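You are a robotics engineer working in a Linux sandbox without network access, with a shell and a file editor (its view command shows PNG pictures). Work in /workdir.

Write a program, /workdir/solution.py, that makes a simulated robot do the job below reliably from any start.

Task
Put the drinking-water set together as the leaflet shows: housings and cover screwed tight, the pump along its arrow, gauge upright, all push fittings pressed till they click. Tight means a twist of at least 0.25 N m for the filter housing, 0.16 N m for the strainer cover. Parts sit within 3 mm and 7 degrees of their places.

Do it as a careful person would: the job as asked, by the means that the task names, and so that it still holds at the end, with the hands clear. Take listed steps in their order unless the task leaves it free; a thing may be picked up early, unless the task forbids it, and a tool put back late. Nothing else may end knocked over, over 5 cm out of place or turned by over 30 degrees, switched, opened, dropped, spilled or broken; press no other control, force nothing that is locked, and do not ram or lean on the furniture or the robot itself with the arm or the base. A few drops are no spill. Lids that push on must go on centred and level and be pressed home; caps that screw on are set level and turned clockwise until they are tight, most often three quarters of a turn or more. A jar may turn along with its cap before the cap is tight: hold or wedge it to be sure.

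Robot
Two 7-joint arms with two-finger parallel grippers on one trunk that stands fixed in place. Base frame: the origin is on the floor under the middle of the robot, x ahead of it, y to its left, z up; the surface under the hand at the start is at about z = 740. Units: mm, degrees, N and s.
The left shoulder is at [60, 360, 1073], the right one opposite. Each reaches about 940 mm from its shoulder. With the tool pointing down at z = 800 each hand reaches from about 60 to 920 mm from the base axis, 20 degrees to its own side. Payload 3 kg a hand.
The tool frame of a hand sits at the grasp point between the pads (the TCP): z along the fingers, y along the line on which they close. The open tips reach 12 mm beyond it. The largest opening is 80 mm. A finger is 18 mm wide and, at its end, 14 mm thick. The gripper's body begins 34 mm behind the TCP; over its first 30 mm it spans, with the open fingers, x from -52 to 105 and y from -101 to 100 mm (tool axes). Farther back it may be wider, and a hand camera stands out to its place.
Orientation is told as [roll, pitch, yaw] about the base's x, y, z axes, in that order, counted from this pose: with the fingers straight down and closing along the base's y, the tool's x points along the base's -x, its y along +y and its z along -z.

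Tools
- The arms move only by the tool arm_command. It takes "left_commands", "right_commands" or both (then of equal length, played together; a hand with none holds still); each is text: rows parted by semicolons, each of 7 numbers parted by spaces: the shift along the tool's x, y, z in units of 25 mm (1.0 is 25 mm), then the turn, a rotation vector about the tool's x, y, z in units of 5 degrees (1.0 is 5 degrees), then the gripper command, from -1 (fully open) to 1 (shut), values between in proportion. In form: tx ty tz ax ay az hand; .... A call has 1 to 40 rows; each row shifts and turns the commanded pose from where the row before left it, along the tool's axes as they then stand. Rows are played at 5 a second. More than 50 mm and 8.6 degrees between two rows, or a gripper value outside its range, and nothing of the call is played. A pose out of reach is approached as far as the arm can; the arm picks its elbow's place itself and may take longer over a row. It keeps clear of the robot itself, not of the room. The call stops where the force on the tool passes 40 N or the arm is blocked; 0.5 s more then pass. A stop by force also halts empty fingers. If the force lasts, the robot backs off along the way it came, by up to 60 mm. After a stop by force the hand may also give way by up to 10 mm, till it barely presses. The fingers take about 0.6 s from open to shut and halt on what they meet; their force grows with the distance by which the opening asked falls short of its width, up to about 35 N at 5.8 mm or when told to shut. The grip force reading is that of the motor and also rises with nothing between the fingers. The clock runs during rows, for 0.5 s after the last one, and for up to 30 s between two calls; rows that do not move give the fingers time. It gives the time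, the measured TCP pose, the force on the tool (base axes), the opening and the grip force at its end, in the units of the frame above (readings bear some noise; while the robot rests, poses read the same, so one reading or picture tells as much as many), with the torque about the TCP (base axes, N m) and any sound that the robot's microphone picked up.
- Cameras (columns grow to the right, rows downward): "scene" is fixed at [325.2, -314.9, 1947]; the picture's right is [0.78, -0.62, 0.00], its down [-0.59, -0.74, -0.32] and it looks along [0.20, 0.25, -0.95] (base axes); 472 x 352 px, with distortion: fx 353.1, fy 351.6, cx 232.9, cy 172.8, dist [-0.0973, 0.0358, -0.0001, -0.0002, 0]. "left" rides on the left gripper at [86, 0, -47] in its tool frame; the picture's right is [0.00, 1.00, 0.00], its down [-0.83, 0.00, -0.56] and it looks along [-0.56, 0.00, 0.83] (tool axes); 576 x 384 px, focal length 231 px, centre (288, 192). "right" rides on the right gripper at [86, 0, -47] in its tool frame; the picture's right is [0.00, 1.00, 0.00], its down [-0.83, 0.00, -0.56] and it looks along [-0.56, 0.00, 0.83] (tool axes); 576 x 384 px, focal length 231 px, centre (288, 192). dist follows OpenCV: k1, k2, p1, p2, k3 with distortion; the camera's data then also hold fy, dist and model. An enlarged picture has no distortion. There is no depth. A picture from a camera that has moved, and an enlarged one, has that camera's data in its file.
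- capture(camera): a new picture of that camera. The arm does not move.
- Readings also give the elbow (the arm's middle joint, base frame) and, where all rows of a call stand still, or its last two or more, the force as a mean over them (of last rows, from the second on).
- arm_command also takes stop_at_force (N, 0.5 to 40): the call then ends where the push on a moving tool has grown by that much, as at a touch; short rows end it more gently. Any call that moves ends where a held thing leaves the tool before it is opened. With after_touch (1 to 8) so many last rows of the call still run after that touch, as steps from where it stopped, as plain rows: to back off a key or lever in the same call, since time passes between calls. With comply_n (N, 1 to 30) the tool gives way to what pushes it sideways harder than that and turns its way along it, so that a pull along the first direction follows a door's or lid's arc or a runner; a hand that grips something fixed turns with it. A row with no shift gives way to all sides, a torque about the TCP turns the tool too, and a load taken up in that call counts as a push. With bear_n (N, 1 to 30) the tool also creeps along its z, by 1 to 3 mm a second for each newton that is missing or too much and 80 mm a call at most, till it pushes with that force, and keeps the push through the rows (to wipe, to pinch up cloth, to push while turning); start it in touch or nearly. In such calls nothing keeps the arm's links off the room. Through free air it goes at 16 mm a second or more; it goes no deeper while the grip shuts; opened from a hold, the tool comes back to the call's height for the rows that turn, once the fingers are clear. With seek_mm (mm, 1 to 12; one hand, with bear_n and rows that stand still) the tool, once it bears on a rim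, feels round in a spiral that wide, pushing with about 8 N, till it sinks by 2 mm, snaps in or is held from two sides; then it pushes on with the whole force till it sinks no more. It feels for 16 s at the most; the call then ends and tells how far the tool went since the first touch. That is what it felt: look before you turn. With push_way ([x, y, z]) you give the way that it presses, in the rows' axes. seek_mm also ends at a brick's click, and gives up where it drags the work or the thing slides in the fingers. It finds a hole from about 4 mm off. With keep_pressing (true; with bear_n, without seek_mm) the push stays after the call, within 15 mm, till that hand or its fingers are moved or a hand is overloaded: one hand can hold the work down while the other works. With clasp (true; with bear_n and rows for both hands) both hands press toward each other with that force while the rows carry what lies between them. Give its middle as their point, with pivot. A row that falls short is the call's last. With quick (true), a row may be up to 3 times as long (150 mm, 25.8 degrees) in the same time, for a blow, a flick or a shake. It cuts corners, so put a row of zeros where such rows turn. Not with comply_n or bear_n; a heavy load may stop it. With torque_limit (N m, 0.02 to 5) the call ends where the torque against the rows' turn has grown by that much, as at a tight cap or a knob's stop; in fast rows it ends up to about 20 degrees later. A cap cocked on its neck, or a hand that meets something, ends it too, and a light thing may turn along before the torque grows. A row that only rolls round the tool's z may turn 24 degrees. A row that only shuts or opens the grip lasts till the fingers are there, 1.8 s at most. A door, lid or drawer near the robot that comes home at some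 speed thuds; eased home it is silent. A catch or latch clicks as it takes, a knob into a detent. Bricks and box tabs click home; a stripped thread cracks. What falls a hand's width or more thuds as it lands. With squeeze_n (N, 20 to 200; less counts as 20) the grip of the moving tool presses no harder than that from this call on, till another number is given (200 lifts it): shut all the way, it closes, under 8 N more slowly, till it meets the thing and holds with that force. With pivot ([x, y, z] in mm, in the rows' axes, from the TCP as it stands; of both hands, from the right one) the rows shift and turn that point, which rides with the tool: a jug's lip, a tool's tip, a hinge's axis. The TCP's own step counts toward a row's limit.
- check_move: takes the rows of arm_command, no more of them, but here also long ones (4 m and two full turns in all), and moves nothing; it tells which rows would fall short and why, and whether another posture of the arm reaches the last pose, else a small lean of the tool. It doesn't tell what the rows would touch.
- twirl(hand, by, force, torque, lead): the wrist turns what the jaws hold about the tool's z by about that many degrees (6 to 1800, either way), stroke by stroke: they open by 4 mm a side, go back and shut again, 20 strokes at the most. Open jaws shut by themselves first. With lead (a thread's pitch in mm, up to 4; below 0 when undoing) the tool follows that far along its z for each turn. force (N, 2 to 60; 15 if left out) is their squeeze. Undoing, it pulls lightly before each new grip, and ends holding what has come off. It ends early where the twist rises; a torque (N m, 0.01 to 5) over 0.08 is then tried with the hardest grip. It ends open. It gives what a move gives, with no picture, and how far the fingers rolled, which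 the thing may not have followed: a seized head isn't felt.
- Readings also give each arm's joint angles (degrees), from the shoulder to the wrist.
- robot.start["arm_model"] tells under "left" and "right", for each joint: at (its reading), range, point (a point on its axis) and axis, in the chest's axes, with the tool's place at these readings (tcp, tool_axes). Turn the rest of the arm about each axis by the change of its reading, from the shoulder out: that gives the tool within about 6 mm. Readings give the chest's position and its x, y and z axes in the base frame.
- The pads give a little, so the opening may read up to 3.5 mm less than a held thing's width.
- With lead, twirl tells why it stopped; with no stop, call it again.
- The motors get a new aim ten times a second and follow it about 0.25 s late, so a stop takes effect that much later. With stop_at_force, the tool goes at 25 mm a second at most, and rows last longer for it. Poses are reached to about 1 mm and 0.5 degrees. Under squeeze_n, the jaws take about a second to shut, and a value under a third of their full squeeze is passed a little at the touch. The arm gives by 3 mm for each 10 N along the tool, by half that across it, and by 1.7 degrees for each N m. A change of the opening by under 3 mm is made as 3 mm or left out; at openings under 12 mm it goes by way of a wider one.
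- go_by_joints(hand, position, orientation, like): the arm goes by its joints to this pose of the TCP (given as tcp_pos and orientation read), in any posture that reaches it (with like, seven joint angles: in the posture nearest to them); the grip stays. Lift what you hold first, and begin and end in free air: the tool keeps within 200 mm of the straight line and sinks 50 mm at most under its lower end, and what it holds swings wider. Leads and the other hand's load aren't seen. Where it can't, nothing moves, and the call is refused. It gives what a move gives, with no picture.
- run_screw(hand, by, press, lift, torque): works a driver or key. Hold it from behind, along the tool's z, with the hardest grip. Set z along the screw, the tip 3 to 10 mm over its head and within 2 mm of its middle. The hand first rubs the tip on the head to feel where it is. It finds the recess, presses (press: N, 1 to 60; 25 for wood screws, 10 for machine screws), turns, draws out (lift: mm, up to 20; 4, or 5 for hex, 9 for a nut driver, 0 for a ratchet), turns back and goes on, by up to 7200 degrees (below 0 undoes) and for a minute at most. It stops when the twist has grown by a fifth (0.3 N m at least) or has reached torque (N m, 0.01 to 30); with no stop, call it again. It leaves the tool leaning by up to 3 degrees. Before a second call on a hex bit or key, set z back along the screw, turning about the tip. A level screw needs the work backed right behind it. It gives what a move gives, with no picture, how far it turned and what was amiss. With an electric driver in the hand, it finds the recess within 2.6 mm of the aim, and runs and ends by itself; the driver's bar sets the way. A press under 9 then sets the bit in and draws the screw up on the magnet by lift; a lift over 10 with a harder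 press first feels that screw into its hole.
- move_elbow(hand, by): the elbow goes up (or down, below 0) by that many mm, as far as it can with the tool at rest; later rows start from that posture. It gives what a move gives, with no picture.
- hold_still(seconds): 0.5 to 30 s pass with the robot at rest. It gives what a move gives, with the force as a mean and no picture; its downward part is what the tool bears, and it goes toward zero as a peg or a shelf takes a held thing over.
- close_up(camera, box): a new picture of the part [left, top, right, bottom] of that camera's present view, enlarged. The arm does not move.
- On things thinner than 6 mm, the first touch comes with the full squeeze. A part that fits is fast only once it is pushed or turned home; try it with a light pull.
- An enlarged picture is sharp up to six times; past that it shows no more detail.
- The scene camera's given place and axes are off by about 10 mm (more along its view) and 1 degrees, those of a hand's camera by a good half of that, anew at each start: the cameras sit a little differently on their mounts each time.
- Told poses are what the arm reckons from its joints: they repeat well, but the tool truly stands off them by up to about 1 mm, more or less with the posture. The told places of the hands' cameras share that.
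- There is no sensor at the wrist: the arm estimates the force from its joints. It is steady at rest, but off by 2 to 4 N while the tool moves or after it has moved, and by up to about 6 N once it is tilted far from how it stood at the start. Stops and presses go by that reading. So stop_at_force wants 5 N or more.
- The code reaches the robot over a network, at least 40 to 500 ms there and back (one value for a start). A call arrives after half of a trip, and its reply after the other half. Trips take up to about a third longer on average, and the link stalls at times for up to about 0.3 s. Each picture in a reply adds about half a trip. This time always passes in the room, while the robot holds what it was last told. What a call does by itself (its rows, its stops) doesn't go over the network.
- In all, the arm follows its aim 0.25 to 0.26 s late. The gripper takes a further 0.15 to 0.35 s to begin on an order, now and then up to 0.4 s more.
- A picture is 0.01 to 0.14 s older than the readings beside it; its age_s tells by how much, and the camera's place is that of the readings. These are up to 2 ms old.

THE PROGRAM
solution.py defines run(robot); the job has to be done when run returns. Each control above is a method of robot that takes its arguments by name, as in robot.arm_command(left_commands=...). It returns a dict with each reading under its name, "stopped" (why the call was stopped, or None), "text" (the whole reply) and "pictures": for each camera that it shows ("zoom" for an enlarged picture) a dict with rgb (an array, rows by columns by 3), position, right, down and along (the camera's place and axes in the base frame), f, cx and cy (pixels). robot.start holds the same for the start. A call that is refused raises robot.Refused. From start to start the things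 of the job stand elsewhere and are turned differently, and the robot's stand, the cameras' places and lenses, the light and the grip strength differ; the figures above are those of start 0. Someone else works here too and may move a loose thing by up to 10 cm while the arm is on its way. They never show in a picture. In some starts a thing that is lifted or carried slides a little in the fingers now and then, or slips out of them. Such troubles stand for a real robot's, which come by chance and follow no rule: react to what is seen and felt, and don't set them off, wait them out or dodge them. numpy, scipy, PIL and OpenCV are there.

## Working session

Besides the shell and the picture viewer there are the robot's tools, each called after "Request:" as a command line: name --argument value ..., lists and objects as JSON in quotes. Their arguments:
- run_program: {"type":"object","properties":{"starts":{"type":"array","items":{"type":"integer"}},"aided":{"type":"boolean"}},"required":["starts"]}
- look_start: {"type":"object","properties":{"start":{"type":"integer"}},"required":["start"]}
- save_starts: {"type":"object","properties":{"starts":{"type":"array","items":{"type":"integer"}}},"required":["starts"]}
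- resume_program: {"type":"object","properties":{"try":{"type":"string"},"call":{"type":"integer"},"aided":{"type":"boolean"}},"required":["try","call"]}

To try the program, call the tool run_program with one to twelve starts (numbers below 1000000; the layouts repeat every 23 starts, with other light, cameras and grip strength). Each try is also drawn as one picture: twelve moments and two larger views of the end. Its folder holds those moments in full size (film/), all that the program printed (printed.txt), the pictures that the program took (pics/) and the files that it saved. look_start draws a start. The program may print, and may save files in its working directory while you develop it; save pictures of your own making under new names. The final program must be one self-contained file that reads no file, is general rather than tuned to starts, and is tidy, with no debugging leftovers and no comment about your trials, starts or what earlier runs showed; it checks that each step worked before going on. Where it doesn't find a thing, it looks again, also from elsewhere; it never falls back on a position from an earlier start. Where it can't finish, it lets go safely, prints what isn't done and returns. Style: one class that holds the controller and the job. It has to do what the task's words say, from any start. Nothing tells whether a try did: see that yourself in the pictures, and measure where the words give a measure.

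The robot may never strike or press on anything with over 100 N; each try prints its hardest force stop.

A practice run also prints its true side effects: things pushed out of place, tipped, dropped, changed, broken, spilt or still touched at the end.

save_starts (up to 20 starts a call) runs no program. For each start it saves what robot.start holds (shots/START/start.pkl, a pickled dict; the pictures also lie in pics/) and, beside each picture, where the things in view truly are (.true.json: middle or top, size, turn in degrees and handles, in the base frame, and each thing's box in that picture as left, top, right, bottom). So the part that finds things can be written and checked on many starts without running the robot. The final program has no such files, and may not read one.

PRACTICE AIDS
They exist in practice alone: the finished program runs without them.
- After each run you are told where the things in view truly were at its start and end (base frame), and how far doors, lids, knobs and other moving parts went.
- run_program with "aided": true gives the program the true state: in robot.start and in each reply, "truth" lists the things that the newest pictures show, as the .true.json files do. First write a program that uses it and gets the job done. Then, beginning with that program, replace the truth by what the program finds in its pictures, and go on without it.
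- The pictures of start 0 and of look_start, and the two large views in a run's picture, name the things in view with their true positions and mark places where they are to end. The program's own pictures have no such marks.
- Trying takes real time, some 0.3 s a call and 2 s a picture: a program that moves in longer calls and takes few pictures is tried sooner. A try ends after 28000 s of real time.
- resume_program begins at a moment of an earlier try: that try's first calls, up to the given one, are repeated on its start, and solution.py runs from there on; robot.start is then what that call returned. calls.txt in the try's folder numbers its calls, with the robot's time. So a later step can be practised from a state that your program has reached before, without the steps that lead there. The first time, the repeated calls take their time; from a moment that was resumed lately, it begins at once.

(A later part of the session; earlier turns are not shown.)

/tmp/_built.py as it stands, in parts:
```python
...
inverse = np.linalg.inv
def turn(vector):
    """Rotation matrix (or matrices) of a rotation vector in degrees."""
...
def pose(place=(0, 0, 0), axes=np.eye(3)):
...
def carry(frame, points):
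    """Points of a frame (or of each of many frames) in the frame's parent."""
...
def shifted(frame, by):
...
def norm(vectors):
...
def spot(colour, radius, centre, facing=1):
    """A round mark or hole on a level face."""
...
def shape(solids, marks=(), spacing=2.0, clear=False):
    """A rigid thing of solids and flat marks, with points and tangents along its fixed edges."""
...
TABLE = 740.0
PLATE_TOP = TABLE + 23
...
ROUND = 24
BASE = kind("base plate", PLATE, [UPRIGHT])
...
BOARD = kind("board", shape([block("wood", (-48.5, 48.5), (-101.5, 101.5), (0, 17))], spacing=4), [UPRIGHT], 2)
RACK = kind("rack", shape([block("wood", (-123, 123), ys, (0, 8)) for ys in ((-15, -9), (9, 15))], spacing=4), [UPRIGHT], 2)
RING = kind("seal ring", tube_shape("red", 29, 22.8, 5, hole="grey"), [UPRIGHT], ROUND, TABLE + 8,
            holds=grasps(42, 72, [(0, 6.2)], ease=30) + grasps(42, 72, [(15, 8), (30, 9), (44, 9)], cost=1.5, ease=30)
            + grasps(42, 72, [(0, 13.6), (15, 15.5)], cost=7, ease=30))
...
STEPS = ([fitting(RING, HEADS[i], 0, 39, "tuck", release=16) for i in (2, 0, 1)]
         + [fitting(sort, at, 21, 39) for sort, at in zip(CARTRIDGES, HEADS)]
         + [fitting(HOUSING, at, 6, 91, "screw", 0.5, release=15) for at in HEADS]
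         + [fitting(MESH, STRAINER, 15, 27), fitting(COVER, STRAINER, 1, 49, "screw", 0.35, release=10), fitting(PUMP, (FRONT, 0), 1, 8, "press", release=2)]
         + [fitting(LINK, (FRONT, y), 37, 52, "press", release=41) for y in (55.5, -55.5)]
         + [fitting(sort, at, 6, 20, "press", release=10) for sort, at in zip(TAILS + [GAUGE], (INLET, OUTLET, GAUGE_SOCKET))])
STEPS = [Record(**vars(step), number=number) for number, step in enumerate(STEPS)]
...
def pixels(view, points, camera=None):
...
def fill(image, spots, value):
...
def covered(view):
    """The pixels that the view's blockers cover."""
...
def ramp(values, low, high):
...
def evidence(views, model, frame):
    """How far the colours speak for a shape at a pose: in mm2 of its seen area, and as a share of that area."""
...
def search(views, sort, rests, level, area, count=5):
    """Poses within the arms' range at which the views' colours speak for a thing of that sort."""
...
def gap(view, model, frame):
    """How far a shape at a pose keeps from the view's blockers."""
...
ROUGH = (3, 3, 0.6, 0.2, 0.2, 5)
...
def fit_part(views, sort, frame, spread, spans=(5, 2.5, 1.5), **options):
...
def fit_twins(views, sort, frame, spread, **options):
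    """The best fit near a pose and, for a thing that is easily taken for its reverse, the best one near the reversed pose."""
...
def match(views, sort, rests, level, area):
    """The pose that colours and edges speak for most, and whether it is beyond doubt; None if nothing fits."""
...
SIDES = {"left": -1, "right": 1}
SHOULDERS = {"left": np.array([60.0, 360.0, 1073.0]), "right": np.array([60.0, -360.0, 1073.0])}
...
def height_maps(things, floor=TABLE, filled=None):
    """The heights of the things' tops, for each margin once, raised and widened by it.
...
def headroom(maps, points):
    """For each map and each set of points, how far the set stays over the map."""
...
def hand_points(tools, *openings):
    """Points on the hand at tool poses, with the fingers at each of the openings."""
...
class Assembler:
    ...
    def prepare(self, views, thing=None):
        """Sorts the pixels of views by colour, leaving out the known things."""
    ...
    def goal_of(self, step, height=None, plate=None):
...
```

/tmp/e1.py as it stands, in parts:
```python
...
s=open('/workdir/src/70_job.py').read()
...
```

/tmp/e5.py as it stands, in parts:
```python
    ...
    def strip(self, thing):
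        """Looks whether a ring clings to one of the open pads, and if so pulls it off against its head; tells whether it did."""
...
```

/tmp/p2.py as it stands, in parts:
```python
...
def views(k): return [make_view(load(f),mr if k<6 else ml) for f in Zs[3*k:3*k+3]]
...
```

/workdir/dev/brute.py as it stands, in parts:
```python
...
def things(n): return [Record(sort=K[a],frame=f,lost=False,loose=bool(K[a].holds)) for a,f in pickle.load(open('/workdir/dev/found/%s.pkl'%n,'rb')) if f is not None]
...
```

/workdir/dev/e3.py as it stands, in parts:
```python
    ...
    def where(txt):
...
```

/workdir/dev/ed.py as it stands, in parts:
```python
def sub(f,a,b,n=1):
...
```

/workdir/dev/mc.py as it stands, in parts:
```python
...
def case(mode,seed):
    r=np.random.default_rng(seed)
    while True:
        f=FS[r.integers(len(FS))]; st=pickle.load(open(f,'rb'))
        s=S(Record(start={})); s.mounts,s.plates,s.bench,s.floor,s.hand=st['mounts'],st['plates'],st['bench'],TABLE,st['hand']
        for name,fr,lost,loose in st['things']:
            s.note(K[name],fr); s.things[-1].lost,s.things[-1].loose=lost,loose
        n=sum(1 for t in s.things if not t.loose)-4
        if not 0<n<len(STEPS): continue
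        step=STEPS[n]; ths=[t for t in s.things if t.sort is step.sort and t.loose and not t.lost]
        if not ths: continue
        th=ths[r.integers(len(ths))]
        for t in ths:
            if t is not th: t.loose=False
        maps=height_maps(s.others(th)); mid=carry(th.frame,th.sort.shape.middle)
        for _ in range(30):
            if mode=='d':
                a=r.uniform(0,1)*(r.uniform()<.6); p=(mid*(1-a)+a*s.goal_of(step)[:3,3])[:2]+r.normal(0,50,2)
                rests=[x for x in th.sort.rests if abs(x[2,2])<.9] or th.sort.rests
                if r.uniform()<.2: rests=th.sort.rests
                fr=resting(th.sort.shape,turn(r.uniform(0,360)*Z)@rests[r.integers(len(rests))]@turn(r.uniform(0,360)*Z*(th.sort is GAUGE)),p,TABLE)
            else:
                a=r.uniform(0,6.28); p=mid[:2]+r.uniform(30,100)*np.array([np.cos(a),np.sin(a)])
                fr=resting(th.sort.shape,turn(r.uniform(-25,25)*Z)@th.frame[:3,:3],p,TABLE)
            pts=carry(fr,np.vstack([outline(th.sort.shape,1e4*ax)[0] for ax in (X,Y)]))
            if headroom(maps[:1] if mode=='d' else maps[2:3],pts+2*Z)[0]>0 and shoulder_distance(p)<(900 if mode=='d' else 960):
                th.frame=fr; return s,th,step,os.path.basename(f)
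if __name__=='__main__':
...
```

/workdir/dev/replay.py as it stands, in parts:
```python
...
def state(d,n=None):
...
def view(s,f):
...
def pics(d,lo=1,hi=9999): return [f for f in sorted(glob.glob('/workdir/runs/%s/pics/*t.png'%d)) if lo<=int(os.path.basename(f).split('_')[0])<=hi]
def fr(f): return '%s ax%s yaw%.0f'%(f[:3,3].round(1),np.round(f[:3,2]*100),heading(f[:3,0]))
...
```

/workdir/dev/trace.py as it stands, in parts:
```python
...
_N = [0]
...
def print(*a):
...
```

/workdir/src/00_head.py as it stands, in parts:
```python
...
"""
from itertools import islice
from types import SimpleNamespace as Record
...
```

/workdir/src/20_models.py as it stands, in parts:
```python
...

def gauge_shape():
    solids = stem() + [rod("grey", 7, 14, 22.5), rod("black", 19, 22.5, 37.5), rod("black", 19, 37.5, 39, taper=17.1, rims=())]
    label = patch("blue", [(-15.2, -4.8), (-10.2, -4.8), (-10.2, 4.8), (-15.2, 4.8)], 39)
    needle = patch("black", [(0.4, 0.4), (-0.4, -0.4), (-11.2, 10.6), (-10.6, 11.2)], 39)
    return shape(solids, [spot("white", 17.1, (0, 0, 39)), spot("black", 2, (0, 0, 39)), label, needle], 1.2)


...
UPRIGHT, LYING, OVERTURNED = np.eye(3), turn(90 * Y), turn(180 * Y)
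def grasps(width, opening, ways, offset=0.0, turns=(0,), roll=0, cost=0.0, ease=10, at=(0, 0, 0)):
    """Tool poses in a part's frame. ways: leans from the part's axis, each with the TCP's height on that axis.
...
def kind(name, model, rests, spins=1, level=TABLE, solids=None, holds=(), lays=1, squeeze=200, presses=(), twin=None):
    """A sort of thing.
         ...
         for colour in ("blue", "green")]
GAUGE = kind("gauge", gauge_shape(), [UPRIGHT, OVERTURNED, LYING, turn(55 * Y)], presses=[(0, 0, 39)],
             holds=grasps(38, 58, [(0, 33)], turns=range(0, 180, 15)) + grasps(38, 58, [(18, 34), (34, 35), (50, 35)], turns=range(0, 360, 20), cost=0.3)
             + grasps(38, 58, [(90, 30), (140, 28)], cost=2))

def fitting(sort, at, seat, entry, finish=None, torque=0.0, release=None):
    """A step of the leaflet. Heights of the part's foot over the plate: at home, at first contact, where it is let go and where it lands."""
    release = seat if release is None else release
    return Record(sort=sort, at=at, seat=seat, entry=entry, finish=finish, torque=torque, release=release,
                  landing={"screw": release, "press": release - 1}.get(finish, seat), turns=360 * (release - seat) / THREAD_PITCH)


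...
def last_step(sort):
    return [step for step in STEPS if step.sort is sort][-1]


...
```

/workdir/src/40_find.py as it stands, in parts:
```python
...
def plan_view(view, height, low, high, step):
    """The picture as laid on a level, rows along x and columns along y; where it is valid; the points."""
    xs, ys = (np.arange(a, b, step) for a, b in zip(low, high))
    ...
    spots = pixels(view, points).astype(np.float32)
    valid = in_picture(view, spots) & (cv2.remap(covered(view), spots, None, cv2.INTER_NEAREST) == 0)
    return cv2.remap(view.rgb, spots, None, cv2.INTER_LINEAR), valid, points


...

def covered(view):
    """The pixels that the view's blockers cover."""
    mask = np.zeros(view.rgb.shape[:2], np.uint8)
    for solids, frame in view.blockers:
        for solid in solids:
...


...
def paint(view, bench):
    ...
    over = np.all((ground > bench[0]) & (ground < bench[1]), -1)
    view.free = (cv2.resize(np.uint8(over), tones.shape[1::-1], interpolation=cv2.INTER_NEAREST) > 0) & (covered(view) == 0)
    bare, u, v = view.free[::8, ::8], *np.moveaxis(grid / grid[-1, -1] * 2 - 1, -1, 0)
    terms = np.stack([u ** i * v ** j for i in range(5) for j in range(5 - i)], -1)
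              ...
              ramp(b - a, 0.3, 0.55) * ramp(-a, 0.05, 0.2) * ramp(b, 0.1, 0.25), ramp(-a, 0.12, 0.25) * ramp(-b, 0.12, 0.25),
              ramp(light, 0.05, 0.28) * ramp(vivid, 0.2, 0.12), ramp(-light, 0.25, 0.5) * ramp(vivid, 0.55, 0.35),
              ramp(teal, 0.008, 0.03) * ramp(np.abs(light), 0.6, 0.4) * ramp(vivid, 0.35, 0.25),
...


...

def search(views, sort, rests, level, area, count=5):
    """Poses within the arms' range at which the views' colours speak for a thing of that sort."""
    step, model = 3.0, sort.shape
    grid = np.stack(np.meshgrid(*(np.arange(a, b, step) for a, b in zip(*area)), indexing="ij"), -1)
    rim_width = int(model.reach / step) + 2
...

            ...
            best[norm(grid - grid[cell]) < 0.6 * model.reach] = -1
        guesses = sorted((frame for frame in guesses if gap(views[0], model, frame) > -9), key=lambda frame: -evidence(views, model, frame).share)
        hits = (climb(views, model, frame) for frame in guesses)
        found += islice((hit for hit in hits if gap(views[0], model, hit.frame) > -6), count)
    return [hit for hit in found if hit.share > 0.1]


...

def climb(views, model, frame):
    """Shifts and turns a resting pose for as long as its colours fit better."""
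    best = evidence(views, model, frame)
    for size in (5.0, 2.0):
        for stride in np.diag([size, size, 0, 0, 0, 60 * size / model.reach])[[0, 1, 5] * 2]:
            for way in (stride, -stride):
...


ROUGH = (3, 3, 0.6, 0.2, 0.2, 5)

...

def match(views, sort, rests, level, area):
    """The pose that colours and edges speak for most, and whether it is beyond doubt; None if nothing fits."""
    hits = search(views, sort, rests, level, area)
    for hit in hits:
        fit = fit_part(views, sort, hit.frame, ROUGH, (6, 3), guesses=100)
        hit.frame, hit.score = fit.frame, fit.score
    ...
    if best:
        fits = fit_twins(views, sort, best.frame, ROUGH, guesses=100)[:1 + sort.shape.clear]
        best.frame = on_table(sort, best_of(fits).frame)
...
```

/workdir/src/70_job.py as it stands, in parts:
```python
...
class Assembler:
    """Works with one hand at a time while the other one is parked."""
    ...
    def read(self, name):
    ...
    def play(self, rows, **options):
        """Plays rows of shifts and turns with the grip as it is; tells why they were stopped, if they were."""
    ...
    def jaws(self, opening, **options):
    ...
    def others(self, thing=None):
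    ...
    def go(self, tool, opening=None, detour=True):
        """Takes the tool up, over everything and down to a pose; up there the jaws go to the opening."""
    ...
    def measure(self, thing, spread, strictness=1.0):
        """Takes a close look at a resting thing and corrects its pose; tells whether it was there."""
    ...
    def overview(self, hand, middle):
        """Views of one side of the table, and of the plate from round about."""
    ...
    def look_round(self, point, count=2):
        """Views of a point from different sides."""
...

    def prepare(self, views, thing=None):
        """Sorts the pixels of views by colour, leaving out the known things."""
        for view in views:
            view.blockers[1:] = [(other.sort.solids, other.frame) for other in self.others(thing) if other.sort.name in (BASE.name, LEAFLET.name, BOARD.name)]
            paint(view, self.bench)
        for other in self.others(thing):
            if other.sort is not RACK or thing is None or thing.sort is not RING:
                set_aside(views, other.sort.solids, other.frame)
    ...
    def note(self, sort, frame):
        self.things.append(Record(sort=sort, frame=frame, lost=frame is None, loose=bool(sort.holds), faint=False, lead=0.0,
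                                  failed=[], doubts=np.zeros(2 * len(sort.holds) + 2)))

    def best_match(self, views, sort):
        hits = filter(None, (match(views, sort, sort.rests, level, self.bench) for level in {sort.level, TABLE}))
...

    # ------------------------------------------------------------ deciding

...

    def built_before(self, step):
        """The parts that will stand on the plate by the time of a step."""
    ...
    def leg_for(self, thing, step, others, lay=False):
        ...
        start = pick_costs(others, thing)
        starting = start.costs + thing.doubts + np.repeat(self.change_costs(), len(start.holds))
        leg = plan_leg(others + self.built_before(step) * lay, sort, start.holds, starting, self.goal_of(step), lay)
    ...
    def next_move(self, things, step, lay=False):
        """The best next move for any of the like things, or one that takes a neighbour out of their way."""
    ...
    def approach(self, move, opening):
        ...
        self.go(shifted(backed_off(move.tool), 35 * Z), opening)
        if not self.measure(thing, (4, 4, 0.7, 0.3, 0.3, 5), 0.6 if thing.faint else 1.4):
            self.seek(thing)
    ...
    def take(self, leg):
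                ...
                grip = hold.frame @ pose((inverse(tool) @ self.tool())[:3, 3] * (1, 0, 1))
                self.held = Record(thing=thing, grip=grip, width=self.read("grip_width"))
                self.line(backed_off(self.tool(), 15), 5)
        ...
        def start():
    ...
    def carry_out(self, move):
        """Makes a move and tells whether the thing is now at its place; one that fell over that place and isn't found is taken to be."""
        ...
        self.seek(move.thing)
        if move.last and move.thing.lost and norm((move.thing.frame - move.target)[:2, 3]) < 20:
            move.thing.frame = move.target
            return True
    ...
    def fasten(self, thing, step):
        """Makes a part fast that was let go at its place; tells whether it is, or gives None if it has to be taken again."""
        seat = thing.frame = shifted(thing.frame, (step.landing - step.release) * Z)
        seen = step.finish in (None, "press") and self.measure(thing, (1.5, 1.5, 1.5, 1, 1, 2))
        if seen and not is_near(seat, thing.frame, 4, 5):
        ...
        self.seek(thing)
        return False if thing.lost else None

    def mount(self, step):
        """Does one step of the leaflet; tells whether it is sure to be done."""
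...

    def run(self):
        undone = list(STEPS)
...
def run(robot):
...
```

```bash
cd /workdir; cat dev/ed.py; cat dev/sim.py; cp -r src /workdir/dev/src_071; ls dev; sed -n '/mount t=.* c=184/,$p' runs/070_start68/trace.txt | cut -c1-200 | head -50
```

```text
def sub(f,a,b,n=1):
    import glob
    f=glob.glob('/workdir/src/%s*'%f)[0]; s=open(f).read(); assert a in s,(f,a); open(f,'w').write(s.replace(a,b,n))
import sys; sys.path.insert(0,'/workdir/dev')
from lib import *
K={k.name:k for k in [BASE,LEAFLET]+SEARCH_ORDER}
def desc(t): return '%d%s%s'%(round(angle_between(t[:3,2],-Z)),'' if abs(t[2,0])<.05 else 'h' if t[2,0]>0 else 'l','r' if abs(t[2,1])>.1 else '')
def nm(s): return s.name[:2]+s.name.split()[-1][:2]
class S(Assembler):
    out=''
    def bring(s,l):
        sk=angle_between((l.tool@inverse(l.hold.frame))[:3,2],l.thing.frame[:3,2]); s.out+=' skew%.0f'%sk if sk>2 else ''; s.hand=l.hand; l.thing.frame=l.target
        if l.cost>4.5 or not l.last: s.out+=' %s:%s%s>%s(%.0f)%s'%(nm(l.thing.sort),l.hand[0].upper(),desc(l.tool),desc(l.target@l.hold.frame),l.cost,'.'*int(l.last))
        return l.last
    def shove(s,p):
        s.out+=' PUSH %s %s%s o%d %s(%.0f)'%(nm(p.thing.sort),p.hand[0].upper(),desc(p.tool),p.opening,(p.target-p.thing.frame)[:2,3].round(),p.cost); p.thing.frame=p.target
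    def fasten(s,*a): return True
    def seek(s,t): raise RuntimeError("lost")
for n in sys.argv[1:]:
    t0=time.time(); s=S(Record(start={})); F=pickle.load(open('/workdir/dev/found/%s.pkl'%n,'rb'))
    for name,f in F: s.note(K[name],f)
    s.plates={h:dict(F)['base plate'] for h in SIDES}; s.floor=TABLE; s.clear_the_back(); s.out+=' ||'
    for st in STEPS:
        try: s.mount(st)
        except RuntimeError:
            th=[x for x in s.things if x.sort is st.sort and x.loose][0]; s.out+=' FAIL %s%s'%(nm(th.sort),th.frame is not None and th.frame[:2,3].round()); th.loose=False; th.frame=s.goal_of(st,st.seat)
    print(n,'%.0fs'%(time.time()-t0),s.out,flush=True)
an.py
ba.py
base.py
brute.py
cal.pkl
cups.py
dbg4.py
drops.py
e1.py
e2.py
e3.py
e4.py
ed.py
exp_base.py
fm.py
found
gen.py
gt.pkl
lib.py
lm.py
mc.py
mk.py
mk.sh
mont.py
pm.py
reach.py
replay.py
resurvey.py
sim.py
src_071
states
trace.py
> mount t=329 c=184 2 seal ring
  > bring t=329 c=184 seal ring left 15h>15h mode 11 cost 22.7 last False from [658.6 268.8 746.9] ax[  0.   0. 100.] yaw-4 to [550. 170. 740.] ax[  0.  -0. 100.] yaw135
      fit pic31  score 0.79 n200 [-0.1 -0.5 -0.1 -0.  -0.1  0. ]
      . arm_command {'squeeze_n': 200} c=193 t=345.9 tcp [658.8 268.1 762.3] F [-1.   0.3  0.6] w 35.9 heard None rolled None STOP None
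    < take True [658.4 268.3 746.8] ax[ -0.   0. 100.] yaw-4 w 35.9
    fit pic32  score 0.72 n184 [ 0.9  0.4 -0.5 -0.1 -0.4 -0.1]
    fit pic32  score 0.72 n184 [ 1.   0.4 -0.6 -0.2 -0.3 -0.1]
      . arm_command {'stop_at_force': 7} c=200 t=356.3 tcp [550.6 169.5 754.6] F [-1.8  0.1  1.1] w 35.9 heard None rolled None STOP the force on the tool changed by as much as was 
    < lower True off [ 0.   0.6 -0.1] F [-1.8  0.1  1.1]
  < bring False
  > bring t=360 c=203 seal ring right 0>0 mode 21 cost 8.5 last True from [550. 170. 740.] ax[  0.  -0. 100.] yaw135 to [ 762.4 -150.1  779.1] ax[  0.   0. 100.] yaw60
      fit pic33  score 0.81 n205 [ 0.1  0.1 -1.   0.  -0.   0. ]
      . arm_command {'squeeze_n': 200} c=218 t=381.0 tcp [550.2 170.4 753.9] F [ 1.1 -0.6  1.5] w 36.3 heard None rolled None STOP None
    < take True [550.1 170.1 740. ] ax[ -0.  -0. 100.] yaw135 w 36.3
    . go_by_joints {} c=221 t=385.5 tcp [ 752.8 -122.6  849.7] F [-0.9 -2.   2.6] w 35.2 heard None rolled None STOP the held thing left the tool; the commanded pose
the arm was stopped: stopped (right hand): the held thing left the tool; the commanded pose is now the measured one
  fit pic34  score 0.08 n180 [0.3 0.3 0.5 0.  0.  0.1]
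  fit pic34  score 0.15 n177 [  0.6  -0.1 -13.2   0.1  -6.5   0. ]
  > seek t=387 c=223 seal ring
looking for the seal ring
    > look_round t=387 c=223 [ 752.2 -119.9  740. ]
    match seal ring None
    match seal ring None
    match seal ring None
    match seal ring None
    match seal ring None
    match seal ring None
  < seek True [ 752.2 -119.9  835.3] ax[  1.  -0. 100.] yaw61
  > seek t=448 c=259 seal ring
looking for the seal ring
    > look_round t=448 c=259 [ 752.2 -119.9  740. ]
    match seal ring None
    match seal ring None
    match seal ring None
    match seal ring None
    match seal ring None
    match seal ring None
  < seek True [ 752.2 -119.9  835.3] ax[  1.  -0. 100.] yaw61
stopped: the seal ring can't be brought to its place
not done: seal ring, white cartridge, black cartridge, orange cartridge, filter housing, filter housing, filter housing, strainer mesh, strainer cover, pump, link pipe, link pipe, blue hose tail, gree
cpu 51 calls 296
```

```bash
cd /workdir; cat > /tmp/e.py <<'E'
import sys; sys.path.insert(0,'/workdir/dev')
from ed import sub
sub('40','''(cv2.remap(covered(view), spots''','''(cv2.remap(covered(view, view.blockers), spots''')
sub('40','''def covered(view):
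    """The pixels that the view's blockers cover."""
    mask = np.zeros(view.rgb.shape[:2], np.uint8)
    for solids, frame in view.blockers:''','''def covered(view, blockers):
    """The pixels that blockers (solids and their pose) cover."""
    mask = np.zeros(view.rgb.shape[:2], np.uint8)
    for solids, frame in blockers:''')
sub('40','''interpolation=cv2.INTER_NEAREST) > 0) & (covered(view) == 0)
    bare, u, v = view.free[::8, ::8], *np''','''interpolation=cv2.INTER_NEAREST) > 0) & (covered(view, view.blockers[:1]) == 0)
    fixtures = covered(view, view.blockers[1:]) > 0
    bare, u, v = (view.free & ~fixtures)[::8, ::8], *np''')
sub('40','''              ramp(light, 0.05, 0.28) * ramp(vivid, 0.2, 0.12), ramp(-light''','''              np.where(fixtures, 0.5, ramp(light, 0.05, 0.28)) * ramp(vivid, 0.2, 0.12), ramp(-light''')
sub('40','''def search(views, sort, rests, level, area, count=5):''','''def search(views, sort, rests, level, area, askew, count=5):''')
sub('40','''        guesses = sorted((frame for frame in guesses if gap(views[0], model, frame) > -9), key=lambda frame: -evidence(views, model, frame).share)
        hits = (climb(views, model, frame) for frame in guesses)
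        found += islice((hit for hit in hits if gap(views[0], model, hit.frame) > -6), count)''',
'''        guesses = [frame for frame in guesses if askew or gap(views[0], model, frame) > -9]
        hits = (climb(views, model, frame, askew) for frame in sorted(guesses, key=lambda frame: -evidence(views, model, frame).share))
        found += islice((hit for hit in hits if gap(views[0], model, hit.frame) > -6 - 4 * askew), count)''')
sub('40','''def climb(views, model, frame):
    """Shifts and turns a resting pose for as long as its colours fit better."""
    best = evidence(views, model, frame)
    for size in (5.0, 2.0):
        for stride in np.diag([size, size, 0, 0, 0, 60 * size / model.reach])[[0, 1, 5] * 2]:''',
'''def climb(views, model, frame, askew=False):
    """Shifts and turns a resting pose, and with askew lifts and tilts it, for as long as its colours fit better."""
    best = evidence(views, model, frame)
    for size in (5.0, 2.0):
        for stride in np.diag(np.repeat([size, 60 * size / model.reach], 3))[([0, 1, 5] + [2, 3, 4] * askew) * 2]:''')
sub('40','''ROUGH = (3, 3, 0.6, 0.2, 0.2, 5)''','''ROUGH, ASKEW = (3, 3, 0.6, 0.2, 0.2, 5), (3, 3, 3, 7, 7, 7)''')
sub('40','''def match(views, sort, rests, level, area):
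    """The pose that colours and edges speak for most, and whether it is beyond doubt; None if nothing fits."""
    hits = search(views, sort, rests, level, area)
    for hit in hits:
        fit = fit_part(views, sort, hit.frame, ROUGH, (6, 3), guesses=100)''','''def match(views, sort, rests, level, area, askew=False):
    """The pose that colours and edges speak for most, and whether it is beyond doubt; None if nothing fits.

    With askew, the thing may lie on or against another one.
    """
    hits, spread = search(views, sort, rests, level, area, askew), ASKEW if askew else ROUGH
    for hit in hits:
        fit = fit_part(views, sort, hit.frame, spread, (6, 3), guesses=1500 if askew else 100)''')
sub('40','''        fits = fit_twins(views, sort, best.frame, ROUGH, guesses=100)''','''        fits = fit_twins(views, sort, best.frame, spread, guesses=100)''')
sub('40','''    for view in views:
        mask = np.zeros(view.free.shape, np.uint8)
        for solid in solids:
            fill(mask, pixels(view, carry(frame, solid.corners)), 1)
        view.free &= cv2.dilate(mask, np.ones((3, 3))) == 0''','''    for view in views:
        view.free &= cv2.dilate(covered(view, [(solids, frame)]), np.ones((3, 3))) == 0''')
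sub('70','''    def prepare(self, views, thing=None):
        """Sorts the pixels of views by colour, leaving out the known things."""''','''    def prepare(self, views, thing=None, askew=False):
        """Sorts the pixels of views by colour, leaving out the known things but for those that a thing may lie on."""
        bearers = [RACK, BASE, BOARD] if askew else [RACK] if thing and thing.sort is RING else []''')
sub('70','''            if other.sort is not RACK or thing is None or thing.sort is not RING:''','''            if not any(other.sort is sort for sort in bearers):''')
E
python3 /tmp/e.py
cat > /tmp/t.py <<'E'
import sys; sys.path.insert(0,'/workdir/dev')
from replay import *
d='070_start68'; s=state(d,184)
th=[t for t in s.things if t.sort is RING and t.loose][0]; th.lost=True
fs=pics(d,223,259); print(len(fs))
for sel in (fs[:2],fs):
    V=s.prepare([view(s,f) for f in sel],th,True)
    for lev in (TABLE+8,PLATE_TOP+5):
        t0=time.time(); h=match(V,RING,RING.rests,lev,s.bench,True)
        print(lev,h and (h.share,h.score,h.sure,fr(h.frame)),time.time()-t0)
print(s.goal_of(STEPS[2])[:3,3])
E
python3 /tmp/t.py
```

```text
0Traceback (most recent call last):
  File "/tmp/t.py", line 9, in <module>
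    t0=time.time(); h=match(V,RING,RING.rests,lev,s.bench,True)
                      ~~~~~^^^^^^^^^^^^^^^^^^^^^^^^^^^^^^^^^^^^
  File "/tmp/_built.py", line 793, in match
    hits, spread = search(views, sort, rests, level, area, askew), ASKEW if askew else ROUGH
                   ~~~~~~^^^^^^^^^^^^^^^^^^^^^^^^^^^^^^^^^^^^^^^^
  File "/tmp/_built.py", line 709, in search
    scores.append(sum(layer(label, height)[i:i + grid.shape[0], j:j + grid.shape[1]]
                  ~~~^^^^^^^^^^^^^^^^^^^^^^^^^^^^^^^^^^^^^^^^^^^^^^^^^^^^^^^^^^^^^^^
                      for (i, j, _), label, height in zip(shifts, labels, heights)) / len(points))
                      ^^^^^^^^^^^^^^^^^^^^^^^^^^^^^^^^^^^^^^^^^^^^^^^^^^^^^^^^^^^^^
  File "/tmp/_built.py", line 709, in <genexpr>
    scores.append(sum(layer(label, height)[i:i + grid.shape[0], j:j + grid.shape[1]]
                      ~~~~~~~~~~~~~~~~~~~~^^^^^^^^^^^^^^^^^^^^^^^^^^^^^^^^^^^^^^^^^^
IndexError: too many indices for array: array is 0-dimensional, but 2 were indexed
```

```bash
cd /workdir; ls runs/070_start68/pics/*t.png | tail -36 | xargs -n1 basename | tr '\n' ' '; sed -i 's/pics(d,223,259)/pics(d,260,312)/' /tmp/t.py; python3 /tmp/t.py
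```

```text
034_left.png 036_left.png 039_left.png 041_left.png 262_right.png 265_right.png 267_right.png 269_right.png 271_right.png 273_right.png 275_right.png 277_right.png 280_right.png 284_left.png 286_left.png 288_left.png 290_left.png 292_left.png 295_left.png 297_left.png 299_left.png 303_right.png 306_right.png 308_right.png 310_right.png 312_right.png 314_right.png 316_right.png 318_right.png 322_left.png 324_left.png 326_left.png 328_left.png 330_left.png 332_left.png 334_left.png 22
748.0 (np.float64(0.6958572582655954), np.float64(0.6901265795519148), np.True_, '[ 762.2 -149.9  773.2] ax[-31.  25.  91.] yaw30') 0.13261175155639648
768.0 (np.float64(0.6975697952735215), np.float64(0.6884643960679033), np.True_, '[ 762.2 -149.9  773.2] ax[-31.  25.  91.] yaw7') 0.13317656517028809
748.0 None 0.09379434585571289
768.0 None 0.09412980079650879
[ 762.44 -150.12  779.1 ]
```

```bash
cd /workdir; cat > /tmp/e.py <<'E'
import sys; sys.path.insert(0,'/workdir/dev')
from ed import sub
sub('40','''def search(views, sort, rests, level, area, askew, count=5):''','''def search(views, sort, rests, level, area, askew):''')
sub('40','''    step, model = 3.0, sort.shape
    grid = np.stack(np.meshgrid(*(np.arange(a, b, step)''','''    step, model, count = 3.0, sort.shape, 2 if askew else 5
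    grid = np.stack(np.meshgrid(*(np.arange(a, b, step)''')
s=open('/workdir/src/70_job.py').read()
a=s.index('    def best_match'); b=s.index('    # ------------------------------------------------------------ deciding')
s=s[:a]+'''    def best_match(self, views, thing, askew):
        sort, rests, levels, area = thing.sort, thing.sort.rests, {thing.sort.level, TABLE}, self.bench
        if askew:
            leans = [tilt * axis for tilt in (-45, -30, -15, 15, 30, 45) for axis in (Y, X)[:1 + (sort.spins < ROUND)]]
            rests = rests + [turn(lean) @ rest for lean in leans for rest in rests]
            levels, area = (TABLE, PLATE_TOP, PLATE_TOP + 15), thing.frame[:2, 3] + np.array([[-220], [220]])
        hits = filter(None, (match(views, sort, rests, level, area, askew) for level in levels))
        return max(hits, key=lambda hit: hit.share + 1.5 * hit.score, default=None)

    def seek(self, thing):
        """Looks for a thing that isn't where it was expected: near by, all over the table, then on and against other things."""
        print(f"looking for the {thing.sort.name}")
        thing.lost, self.floor, views, seen = True, TABLE + 115, [], []
        try:
            for attempt in (1, 2) if thing.frame is None else range(4):
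                askew = attempt == 3
                if attempt in (1, 2):
                    hand = sorted(SIDES, key=lambda hand: thing.frame is None or norm(thing.frame[:3, 3] - SHOULDERS[hand]))[attempt - 1]
                    views += self.prepare(self.overview(hand, self.plates[hand][:3, 3]), thing)
                else:
                    seen = [np.append(thing.frame[:2, 3], TABLE)]
                    views = self.prepare(self.look_round(seen[0], 2 + askew), thing, askew)
                hit = self.best_match(views, thing, askew)
                if hit and all(norm(hit.frame[:3, 3] - point) > 100 for point in seen):
                    seen.append(hit.frame[:3, 3])
                    views += self.prepare(self.look_round(seen[-1]), thing, askew)
                    hit = self.best_match(views, thing, askew)
                if hit and hit.sure:
                    free = fit_part(views, thing.sort, hit.frame, ASKEW, (6, 3), guesses=1500)
                    thing.askew = askew or free.score > hit.score + 0.1
                    thing.frame, thing.lost, thing.lead = free.frame if thing.askew else hit.frame, False, 0.0
                    return
        finally:
            self.floor = TABLE

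'''+s[b:]
open('/workdir/src/70_job.py','w').write(s)
sub('70','faint=False, lead=0.0,','faint=False, askew=False, lead=0.0,')
sub('70','''        if not self.measure(thing, (4, 4, 0.7, 0.3, 0.3, 5), 0.6''','''        if not self.measure(thing, (4, 4, 2, 3, 3, 5) if thing.askew else (4, 4, 0.7, 0.3, 0.3, 5), 0.6''')
sub('70','''                self.held = Record(thing=thing, grip=grip, width=self.read("grip_width"))''','''                self.held, thing.askew = Record(thing=thing, grip=grip, width=self.read("grip_width")), False''')
E
python3 /tmp/e.py
cat > /tmp/t.py <<'E'
import sys; sys.path.insert(0,'/workdir/dev')
from replay import *
d='070_start68'; s=state(d,184)
th=[t for t in s.things if t.sort is RING and t.loose][0]; th.lost=True; th.frame=pose((752,-120,800))
fs=pics(d,260,312); print(len(fs))
for sel in (fs[:2],fs[:5],fs):
    V=s.prepare([view(s,f) for f in sel],th,True)
    t0=time.time(); h=s.best_match(V,th,True)
    print(h and (h.share,h.score,h.sure,fr(h.frame)),time.time()-t0)
V=[view(s,f) for f in fs[:2]+fs[6:7]]
for t in s.things:
    if t.loose and t.sort is not RING:
        g=Record(**vars(t)); g.frame=th.frame
        s.prepare(V,g,True); t0=time.time(); h=s.best_match(V,g,True); print(g.sort.name,h and '%.2f %.2f %s %s'%(h.share,h.score,h.sure,fr(h.frame)),'%.1f'%(time.time()-t0))
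E
python3 /tmp/t.py
```

```text
22
(np.float64(0.7177541233263294), np.float64(0.6887278189690044), np.True_, '[ 762.2 -149.9  773.2] ax[-31.  25.  91.] yaw-84') 3.3840065002441406
(np.float64(0.4978722142647612), np.float64(0.5941289208906644), np.True_, '[ 762.4 -149.9  774.4] ax[-32.  26.  91.] yaw-168') 2.2763190269470215
(np.float64(0.442014901525111), np.float64(0.6449365815196534), np.True_, '[ 762.4 -149.9  774.5] ax[-31.  26.  91.] yaw-68') 6.7091147899627686
pump None 18.2
black cartridge 0.29 0.65 True [ 534.1 -103.7  740.2] ax[  1.   0. 100.] yaw-16 3.8
orange cartridge 0.11 0.68 True [ 581.5 -312.2  788. ] ax[ -2. -54.  84.] yaw60 3.4
link pipe 0.29 0.23 False [954.6 -45.4 808.6] ax[  3.  40. -91.] yaw22 28.4
link pipe 0.29 0.23 False [954.6 -45.4 808.6] ax[  3.  40. -91.] yaw22 27.4
blue hose tail 0.62 0.19 False [955.    2.7 789.3] ax[-41. -91.  -4.] yaw122 5.7
green hose tail 0.62 0.19 False [955.    2.7 789.3] ax[-41. -91.  -4.] yaw122 5.7
gauge 0.51 0.26 False [962.6 -37.7 781.9] ax[-43.  72.  54.] yaw99 29.6
white cartridge 0.27 0.28 False [956.7 -70.1 783.5] ax[-15.  96.  24.] yaw74 7.4
strainer mesh 0.81 0.27 False [ 614.7 -323.3  750.1] ax[20. 87. 45.] yaw30 5.0
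filter housing None 6.2
filter housing None 6.3
filter housing None 6.6
strainer cover 0.15 0.41 False [539.  -13.6 840.2] ax[-38.  -6. -92.] yaw-174 7.2
```

```bash
cd /workdir; cat > /tmp/t.py <<'E'
import glob,re,collections
C=collections.Counter()
for f in sorted(glob.glob('/workdir/runs/0[4-9]*/trace.txt')):
    st=''
    for l in open(f):
        s=l.strip()
        if s.startswith('> mount'): st=' '.join(s.split()[5:])
        if 'heard snap' in s: C[st,re.search(r"\{('\w+': \d+)",s).group(1) if re.search(r"\{('\w+': \d+)",s) else s[:30]]+=1
for k in sorted(C): print(k,C[k])
E
python3 /tmp/t.py; sed -n '/16 gauge/,$p' runs/070_start67/trace.txt | cut -c1-220
```

```text
('blue hose tail', "'bear_n': 16") 2
('blue hose tail', "'bear_n': 24") 25
('gauge', "'bear_n': 16") 1
('gauge', "'bear_n': 24") 25
('green hose tail', "'bear_n': 16") 6
('green hose tail', "'bear_n': 24") 20
('link pipe', "'bear_n': 16") 12
('link pipe', "'bear_n': 24") 42
('pump', "'bear_n': 24") 27
> mount t=1591 c=834 16 gauge
  > bring t=1591 c=834 gauge right 18h>18h mode 170 cost 1.4 last True from [ 875.8 -463.9  742.1] ax[  0.   0. 100.] yaw-115 to [ 624.8 -190.   773.8] ax[  0.   0. 100.] yaw-0
      fit pic87  score 0.79 n323 [-1.   0.6 -0.8  0.  -0.1 -5. ]
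      fit pic87  score 0.79 n323 [-0.   0.  -0.1 -0.  -0.  -2.8]
      . arm_command {'squeeze_n': 200} c=844 t=1608.8 tcp [ 875.  -463.1  774.7] F [ 1.9 -1.3  0.6] w 36.8 heard None rolled None STOP None
    < take True [ 874.8 -463.3  741.2] ax[ -0.   0. 100.] yaw-121 w 36.8
    fit pic88  score 0.76 n258 [-1.6  0.4  3.3  0.   0.4  0. ]
    fit pic88  score 0.77 n258 [-1.8  0.4  3.5  0.1  0.3  0. ]
    fit pic88 plate score 0.74 n77 [ 0.5 -0.3 -0.5  0.   0.   0. ]
      . arm_command {'stop_at_force': 7} c=853 t=1625.6 tcp [ 625.2 -189.6  809.7] F [ 0.3  0.6 -0.5] w 36.8 heard None rolled None STOP the force on the tool changed by as much as was 
    < lower True off [ 0.1  0.  -0.8] F [ 0.3  0.6 -0.5]
  < bring True
    fit pic89  score 0.83 n323 [-0.2 -0.1 -0.1  0.1  0.  -0.4]
    fit pic89  score 0.83 n323 [-0.   0.   0.   0.   0.  -0.4]
    > press t=1629 c=857 
      fit pic90 plate score 0.63 n554 [-1.  -0.1  0.6  0.   0.  -0. ]
      . arm_command {'stop_at_force': 6} c=864 t=1642.0 tcp [ 623.7 -190.5  823.3] F [ 0.8 -0.7  1.2] w 0.0 heard None rolled None STOP the force on the tool changed by as much as was 
      . arm_command {'bear_n': 16, 'push_way': [-0.0017453283658983086, 0.001745325707611866, 0.9999969538288951]} c=865 t=1644.3 tcp [ 623.9 -190.4  823. ] F [-4.5 -2.5 15.9] w 0.0 heard None rolled None STOP None
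      . arm_command {'bear_n': 24, 'push_way': [-0.0017453283658983086, 0.001745325707611866, 0.9999969538288951]} c=866 t=1646.6 tcp [ 623.6 -190.6  822.1] F [-8.2 -4.  24.4] w 0.0 heard snap rolled None STOP None
    < press True
  < fasten True [ 0.3 -0.4  2.4]
< mount True
gauge: in place
the set is together
cpu 101 calls 869
```

```bash
cd /workdir; cat > /tmp/e.py <<'E'
import sys; sys.path.insert(0,'/workdir/dev')
from ed import sub
sub('00','from itertools','from collections import Counter\nfrom itertools')
sub('20','def gauge_shape():','def gauge_shape(marked):')
sub('20','spot("black", 2, (0, 0, 39)), label, needle], 1.2)','spot("black", 2, (0, 0, 39))] + [label, needle] * marked, 1.2)')
s=open('/workdir/src/20_models.py').read()
a=s.index('GAUGE = kind'); b=s.index('\n\ndef fitting')
s=s[:a]+'''GAUGE = kind("gauge", gauge_shape(True), [UPRIGHT, OVERTURNED, turn(55 * Y), LYING], presses=[(0, 0, 39)],
             holds=grasps(38, 58, [(0, 33)], turns=range(0, 180, 15)) + grasps(38, 58, [(18, 34), (34, 35), (50, 35)], turns=range(0, 360, 20), cost=0.3))
# A gauge that has fallen over is stood in its socket whichever way its label faces, and taken again from there.
FALLEN_GAUGE = kind("gauge", gauge_shape(False), GAUGE.rests[::-1], ROUND, lays=2,
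                    holds=grasps(38, 58, [(0, 33), (18, 34), (34, 35), (50, 35)])
                    + grasps(38, 50, [(40, 35), (55, 33), (72, 31), (90, 30), (115, 22), (130, 21), (145, 21)], cost=2))
'''+s[b:]
open('/workdir/src/20_models.py','w').write(s)
sub('20','if step.sort is sort][-1]','if step.sort.name == sort.name][-1]')
sub('70','''lead=0.0,
                                  failed=[], doubts=np.zeros(2 * len(sort.holds) + 2)))''','''lead=0.0,
                                  failed=[], doubts=Counter()))''')
sub('70','starting = start.costs + thing.doubts + np','starting = start.costs + [thing.doubts[mode] for mode in range(len(start.costs))] + np')
sub('70','''hit.frame, False, 0.0
''','''hit.frame, False, 0.0
                    if thing.sort is GAUGE and thing.frame[2, 2] < 0.95:
                        thing.sort = FALLEN_GAUGE
''')
sub('70','''        if move.last and move.thing.lost and norm((move.thing.frame - move.target)[:2, 3]) < 20:
''','''        if move.last and self.is_over(move.thing, move.step, 20 if move.thing.lost else 5):
''')
sub('70','''    def built_before(self''','''    def is_over(self, thing, step, distance):
        """Whether a thing was last seen about upright at or over a step's place."""
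        return thing.frame is not None and thing.frame[2, 2] > 0.85 and norm((thing.frame - self.goal_of(step))[:2, 3]) < distance

    def built_before(self''')
sub('70','''        seat = thing.frame = shifted(thing.frame, (step.landing - step.release) * Z)
''','''        thing.sort = step.sort
        seat = thing.frame = shifted(thing.frame, (step.landing - step.release) * Z)
''')
sub('70','''        return False if thing.lost else None
''','''        if thing.lost or self.is_over(thing, step, 5):
            return step.finish is None and not thing.lost
        return None
''')
s=open('/workdir/src/70_job.py').read()
a=s.index('    def mount(self'); b=s.index('    def run(self')
s=s[:a]+'''    def fetch(self, step):
        """Makes the next move toward a step; gives the part if it is then at its place. A ring that has fallen round a head stays there."""
        things = [thing for thing in self.things if thing.sort.name == step.sort.name and thing.loose]
        if step.sort is RING:
            for thing in things:
                if self.is_over(thing, step, 5):
                    thing.frame = self.goal_of(step)
                    return thing
            things = [thing for thing in things if not any(self.is_over(thing, other, 5) for other in STEPS if other.sort is RING)]
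        if things and all(thing.lost for thing in things):
            self.seek(things[0])
        move = self.next_move([thing for thing in things if not thing.lost], step)
        if move is None:
            raise RuntimeError(f"there is no way to fetch the {step.sort.name}")
        return move.thing if self.carry_out(move) else None

    def mount(self, step):
        """Does one step of the leaflet; tells whether it is sure to be done."""
        for _ in range(14):
            self.clicks = 0
            thing = self.fetch(step)
            done = thing and self.fasten(thing, step)
            if done is not None:
                thing.frame, thing.loose, thing.lost = self.goal_of(step, step.seat), False, False
                return done
        raise RuntimeError(f"the {step.sort.name} can't be brought to its place")

'''+s[b:]
open('/workdir/src/70_job.py','w').write(s)
E
python3 /tmp/e.py
cat > dev/x_drop.py <<'E'

# ---- dev: injected drops
_rng = [None]
_oldtake = Assembler.take
def _take(s, leg):
    r = _oldtake(s, leg)
    if _rng[0] is None: _rng[0] = np.random.default_rng(int(abs(s.robot.start['left_tcp_pos'][0] * 10) + SALT + abs(s.mounts['left'][0, 3]) * 100))
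    g, th = _rng[0], leg.thing
    p, most, where = next((v for k, v in DROPS.items() if k in th.sort.name), (0, 0, ''))
    if r and getattr(th, 'drops', 0) < most and g.uniform() < p and leg.last:
        th.drops = getattr(th, 'drops', 0) + 1
        a, b = th.frame[:3, 3], leg.target[:3, 3]
        for _ in range(200):
            u = g.uniform(0, 1); q = a + u * (b - a) + g.normal(0, 8, 3)
            l = np.abs(carry(inverse(s.plates['right']), q)[:2])
            if (where == 'plate') == (l[0] < 95 and l[1] < 190): break
        tool = (leg.target @ s.held.grip) if u > .5 else s.tool()
        tool = pose(tool[:3, 3] + (q - (tool @ inverse(s.held.grip))[:3, 3]), tool[:3, :3])
        pts = np.concatenate([hand_points(tool[None], 80), carry((tool @ inverse(s.held.grip))[None], th.sort.shape.hull)], 1)
        tool = shifted(tool, (g.uniform(14, 34) - headroom(height_maps(s.others(th), TABLE + 62)[-1:], pts).item()) * Z)
        s.go(tool)
        w = s.openings[s.hand]; s.jaws(80.0); s.play(np.zeros((3, 6))); s.jaws(w)
        print('DROPPED', th.sort.name, (tool @ inverse(s.held.grip))[:3, 3], 'c=%d' % _N[0])
        raise RuntimeError('injected')
    return r
Assembler.take = _take
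E
cat > dev/mkx.sh <<'E'
#!/bin/bash
# mkx.sh "DROPS dict" salt [mk args]
cd /workdir; (cat dev/x_drop.py; echo "DROPS=$1"; echo "SALT=$2") > /tmp/x.py; shift; shift; python3 dev/mk.py "$@" --exp /tmp/x.py
E
chmod +x dev/mkx.sh
sed -i 's/fr=resting(th.sort.shape,turn(r.uniform(0,360)\*Z)@rests/fr=resting(th.sort.shape,turn(r.uniform(0,360)*Z)@rests/; s/                th.frame=fr; return/                th.frame=fr; th.sort=FALLEN_GAUGE if th.sort is GAUGE and fr[2,2]<.95 else th.sort; return/' dev/mc.py
sed -i 's/        if not 0<n<len(STEPS): continue/        if not 0<n<len(STEPS) or os.environ.get("ONLY","") not in STEPS[n].sort.name: continue/' dev/mc.py
(ONLY=gauge python3 dev/mc.py d 0 14 > /tmp/a.txt & ONLY=gauge python3 dev/mc.py d 14 28 > /tmp/b.txt; wait; cat /tmp/a.txt /tmp/b.txt); grep -h "16 gauge" runs/070_*/trace.txt
```

```text
0 FAIL gaga [ 654. -461.] rel [ -16. -211.] r603 ax [-72.  38.  57.] 1s 
1 ok gaga [ 658. -448.] rel [ -12. -297.] r605 ax [ 80. -20.  57.] 0s 
2 ok gaga [ 559. -543.] rel [-111. -493.] r531 ax [-68. -45.  57.] 0s 
3 ok gaga [ 504. -383.] rel [-166. -333.] r445 ax [-17.  80.  57.] 4s  PUSH gaga R0 o0 [-39.   7.](4)
4 ok gaga [ 451. -561.] rel [-219. -510.] r440 ax [ 82. -58.   0.] 2s  gaga:R8r>35h(10)
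5 ok gaga [ 565. -598.] rel [-104. -548.] r558 ax [ 80. -60.   0.] 2s  gaga:R6r>35h(10)
6 ok gaga [ 469. -193.] rel [-201. -143.] r442 ax [59. 57. 57.] 0s 
7 ok gaga [ 421. -304.] rel [-249. -254.] r366 ax [53. 85.  0.] 0s 
8 ok gaga [ 673. -323.] rel [   4. -273.] r614 ax [-4. 82. 57.] 0s  gaga:R16hr>40l(6).
9 ok gaga [ 632. -598.] rel [ -38. -499.] r619 ax [99. 17.  0.] 2s  gaga:R19h>17l(10)
10 ok gaga [ 575. -202.] rel [ -95. -202.] r539 ax [61. 79.  0.] 2s  gaga:R2>35l(10)
11 ok gaga [ 701. -377.] rel [  32. -228.] r641 ax [-59. -57.  57.] 0s 
12 ok gaga [ 744. -531.] rel [  74. -380.] r705 ax [61. 54. 57.] 0s 
13 ok gaga [ 683. -597.] rel [  14. -499.] r667 ax [87. 49.  0.] 2s  gaga:R7r>35l(10)
14 ok gaga [ 536. -539.] rel [-134. -488.] r509 ax [80. 16. 57.] 0s 
15 ok gaga [ 555. -249.] rel [-115. -199.] r507 ax [73. 37. 57.] 0s  gaga:R9lr>50h(5).
16 ok gaga [ 577. -529.] rel [ -93. -478.] r544 ax [-14.  81.  57.] 0s 
17 ok gaga [ 673. -651.] rel [   3. -601.] r679 ax [80. 19. 57.] 0s 
18 ok gaga [ 669. -514.] rel [  -1. -363.] r628 ax [-78. -63.   0.] 7s  gaga:R5l>30h(11)
19 ok gaga [ 706. -376.] rel [ -14. -226.] r646 ax [-97.  25.   0.] 8s  gaga:R5h>21h(11)
20 ok gaga [ 551. -542.] rel [-119. -492.] r524 ax [100. -10.   0.] 0s  gaga:R35l>55h(7).
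21 ok gaga [ 502. -185.] rel [-168. -135.] r475 ax [-78. -62.   0.] 2s  gaga:R6r>35h(9)
22 ok gaga [ 705. -401.] rel [  36. -351.] r646 ax [80. 60.  0.] 0s 
23 ok gaga [ 560. -302.] rel [-110. -151.] r504 ax [   9. -100.    0.] 7s  gaga:R8h>13h(11)
24 ok gaga [ 757. -308.] rel [  37. -357.] r699 ax [-93.  37.   0.] 2s  gaga:R35h>55l(8).
25 ok gaga [ 720. -595.] rel [  50. -345.] r701 ax [  0.   0. 100.] 0s 
26 ok gaga [ 583. -261.] rel [ -87. -211.] r532 ax [40. 72. 57.] 0s 
27 ok gaga [ 541. -537.] rel [-129. -487.] r513 ax [  2. -82.  57.] 0s 
> mount t=1501 c=822 16 gauge
> mount t=1459 c=806 16 gauge
> mount t=1504 c=821 16 gauge
> mount t=1522 c=819 16 gauge
> mount t=1535 c=773 16 gauge
> mount t=1411 c=792 16 gauge
> mount t=1591 c=834 16 gauge
```

```bash
cd /workdir; python3 - <<'E'
import sys; sys.path.insert(0,'/workdir/dev')
from ed import sub
sub('20','holds=grasps(38, 58, [(0, 33), (18, 34), (34, 35), (50, 35)])','holds=grasps(38, 58, [(0, 33), (18, 34), (34, 35), (50, 35)], 3)')
sub('20','(130, 21), (145, 21)], cost=2)','(130, 21), (145, 21)], 3, cost=2)')
E
dev/mkx.sh "{'gauge':(1,4,'table')}" 1 070_start64 792; head -3 <(grep -n "16 gauge" runs/070_start64/trace.txt)
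```

```text
437:> mount t=1411 c=792 16 gauge
```

Request:
resume_program --try "070_start64" --call 792

```text
start 64: the program ran to its end; ended at 1639 s after 167 calls; force stops 0; side effects: none; picture: runs/071_start64/film.png
truly, at the start (base frame, mm): seal ring middle [529.0, 300.0, 750.0], turned -103.0 degrees; white cartridge middle [720.0, 431.0, 775.0], turned 85.0 degrees; seal ring middle [617.0, 279.0, 750.0], turned -103.0 degrees; black cartridge middle [367.0, 158.0, 775.0], turned -157.0 degrees; seal ring middle [704.0, 258.0, 750.0], turned -103.0 degrees; orange cartridge middle [932.0, 355.0, 775.0], turned 107.0 degrees; strainer mesh middle [503.0, 99.0, 757.0], turned -11.0 degrees; filter housing middle [540.0, -202.0, 768.0], turned -94.0 degrees; filter housing middle [866.0, -531.0, 768.0], turned -39.0 degrees; filter housing middle [802.0, 18.0, 768.0], turned -91.0 degrees; strainer cover middle [803.0, 236.0, 760.0], turned -12.0 degrees; water pump middle [748.0, -441.0, 765.0], turned -119.0 degrees; blue hose tail middle [788.0, -276.0, 749.0], turned -86.0 degrees; link pipe middle [654.0, -572.0, 748.0], turned -18.0 degrees; pressure gauge middle [452.0, -216.0, 760.0], turned -55.0 degrees; fittings block middle [581.0, -389.0, 749.0], turned -90.0 degrees
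truly, at the end (base frame, mm): seal ring middle [711.0, -50.0, 766.0], turned -154.0 degrees; white cartridge middle [711.0, 38.0, 819.0], turned 83.0 degrees; seal ring middle [712.0, 37.0, 766.0], turned -143.0 degrees; black cartridge middle [713.0, -50.0, 819.0], turned 74.0 degrees; seal ring middle [713.0, -139.0, 766.0], turned 67.0 degrees; orange cartridge middle [712.0, -138.0, 819.0], turned 105.0 degrees; strainer mesh middle [626.0, 87.0, 795.0], turned -3.0 degrees; filter housing middle [712.0, -138.0, 821.0], turned -133.0 degrees; filter housing middle [712.0, 38.0, 821.0], turned -137.0 degrees; filter housing middle [712.0, -50.0, 822.0], turned -163.0 degrees; strainer cover middle [625.0, 87.0, 792.0], turned 92.0 degrees; water pump middle [625.0, -50.0, 789.0], turned -90.0 degrees; link pipe middle [625.0, 5.0, 820.0], turned 90.0 degrees; blue hose tail middle [712.0, 102.0, 794.0], turned -15.0 degrees; link pipe middle [625.0, -106.0, 820.0], turned 90.0 degrees; green hose tail middle [712.0, -202.0, 794.0], turned -164.0 degrees
DROPPED gauge [ 505.  -203.1  833.2] c=812
injected
looking for the gauge
DROPPED gauge [ 521.7 -223.1  822.9] c=837
injected
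looking for the gauge
the arm was stopped: stopped in row 2 (right hand): the held thing left the tool; the commanded pose is now the measured one
looking for the gauge
DROPPED gauge [ 541.  -214.6  825.1] c=883
injected
looking for the gauge
the set is together
cpu 13 calls 959
```

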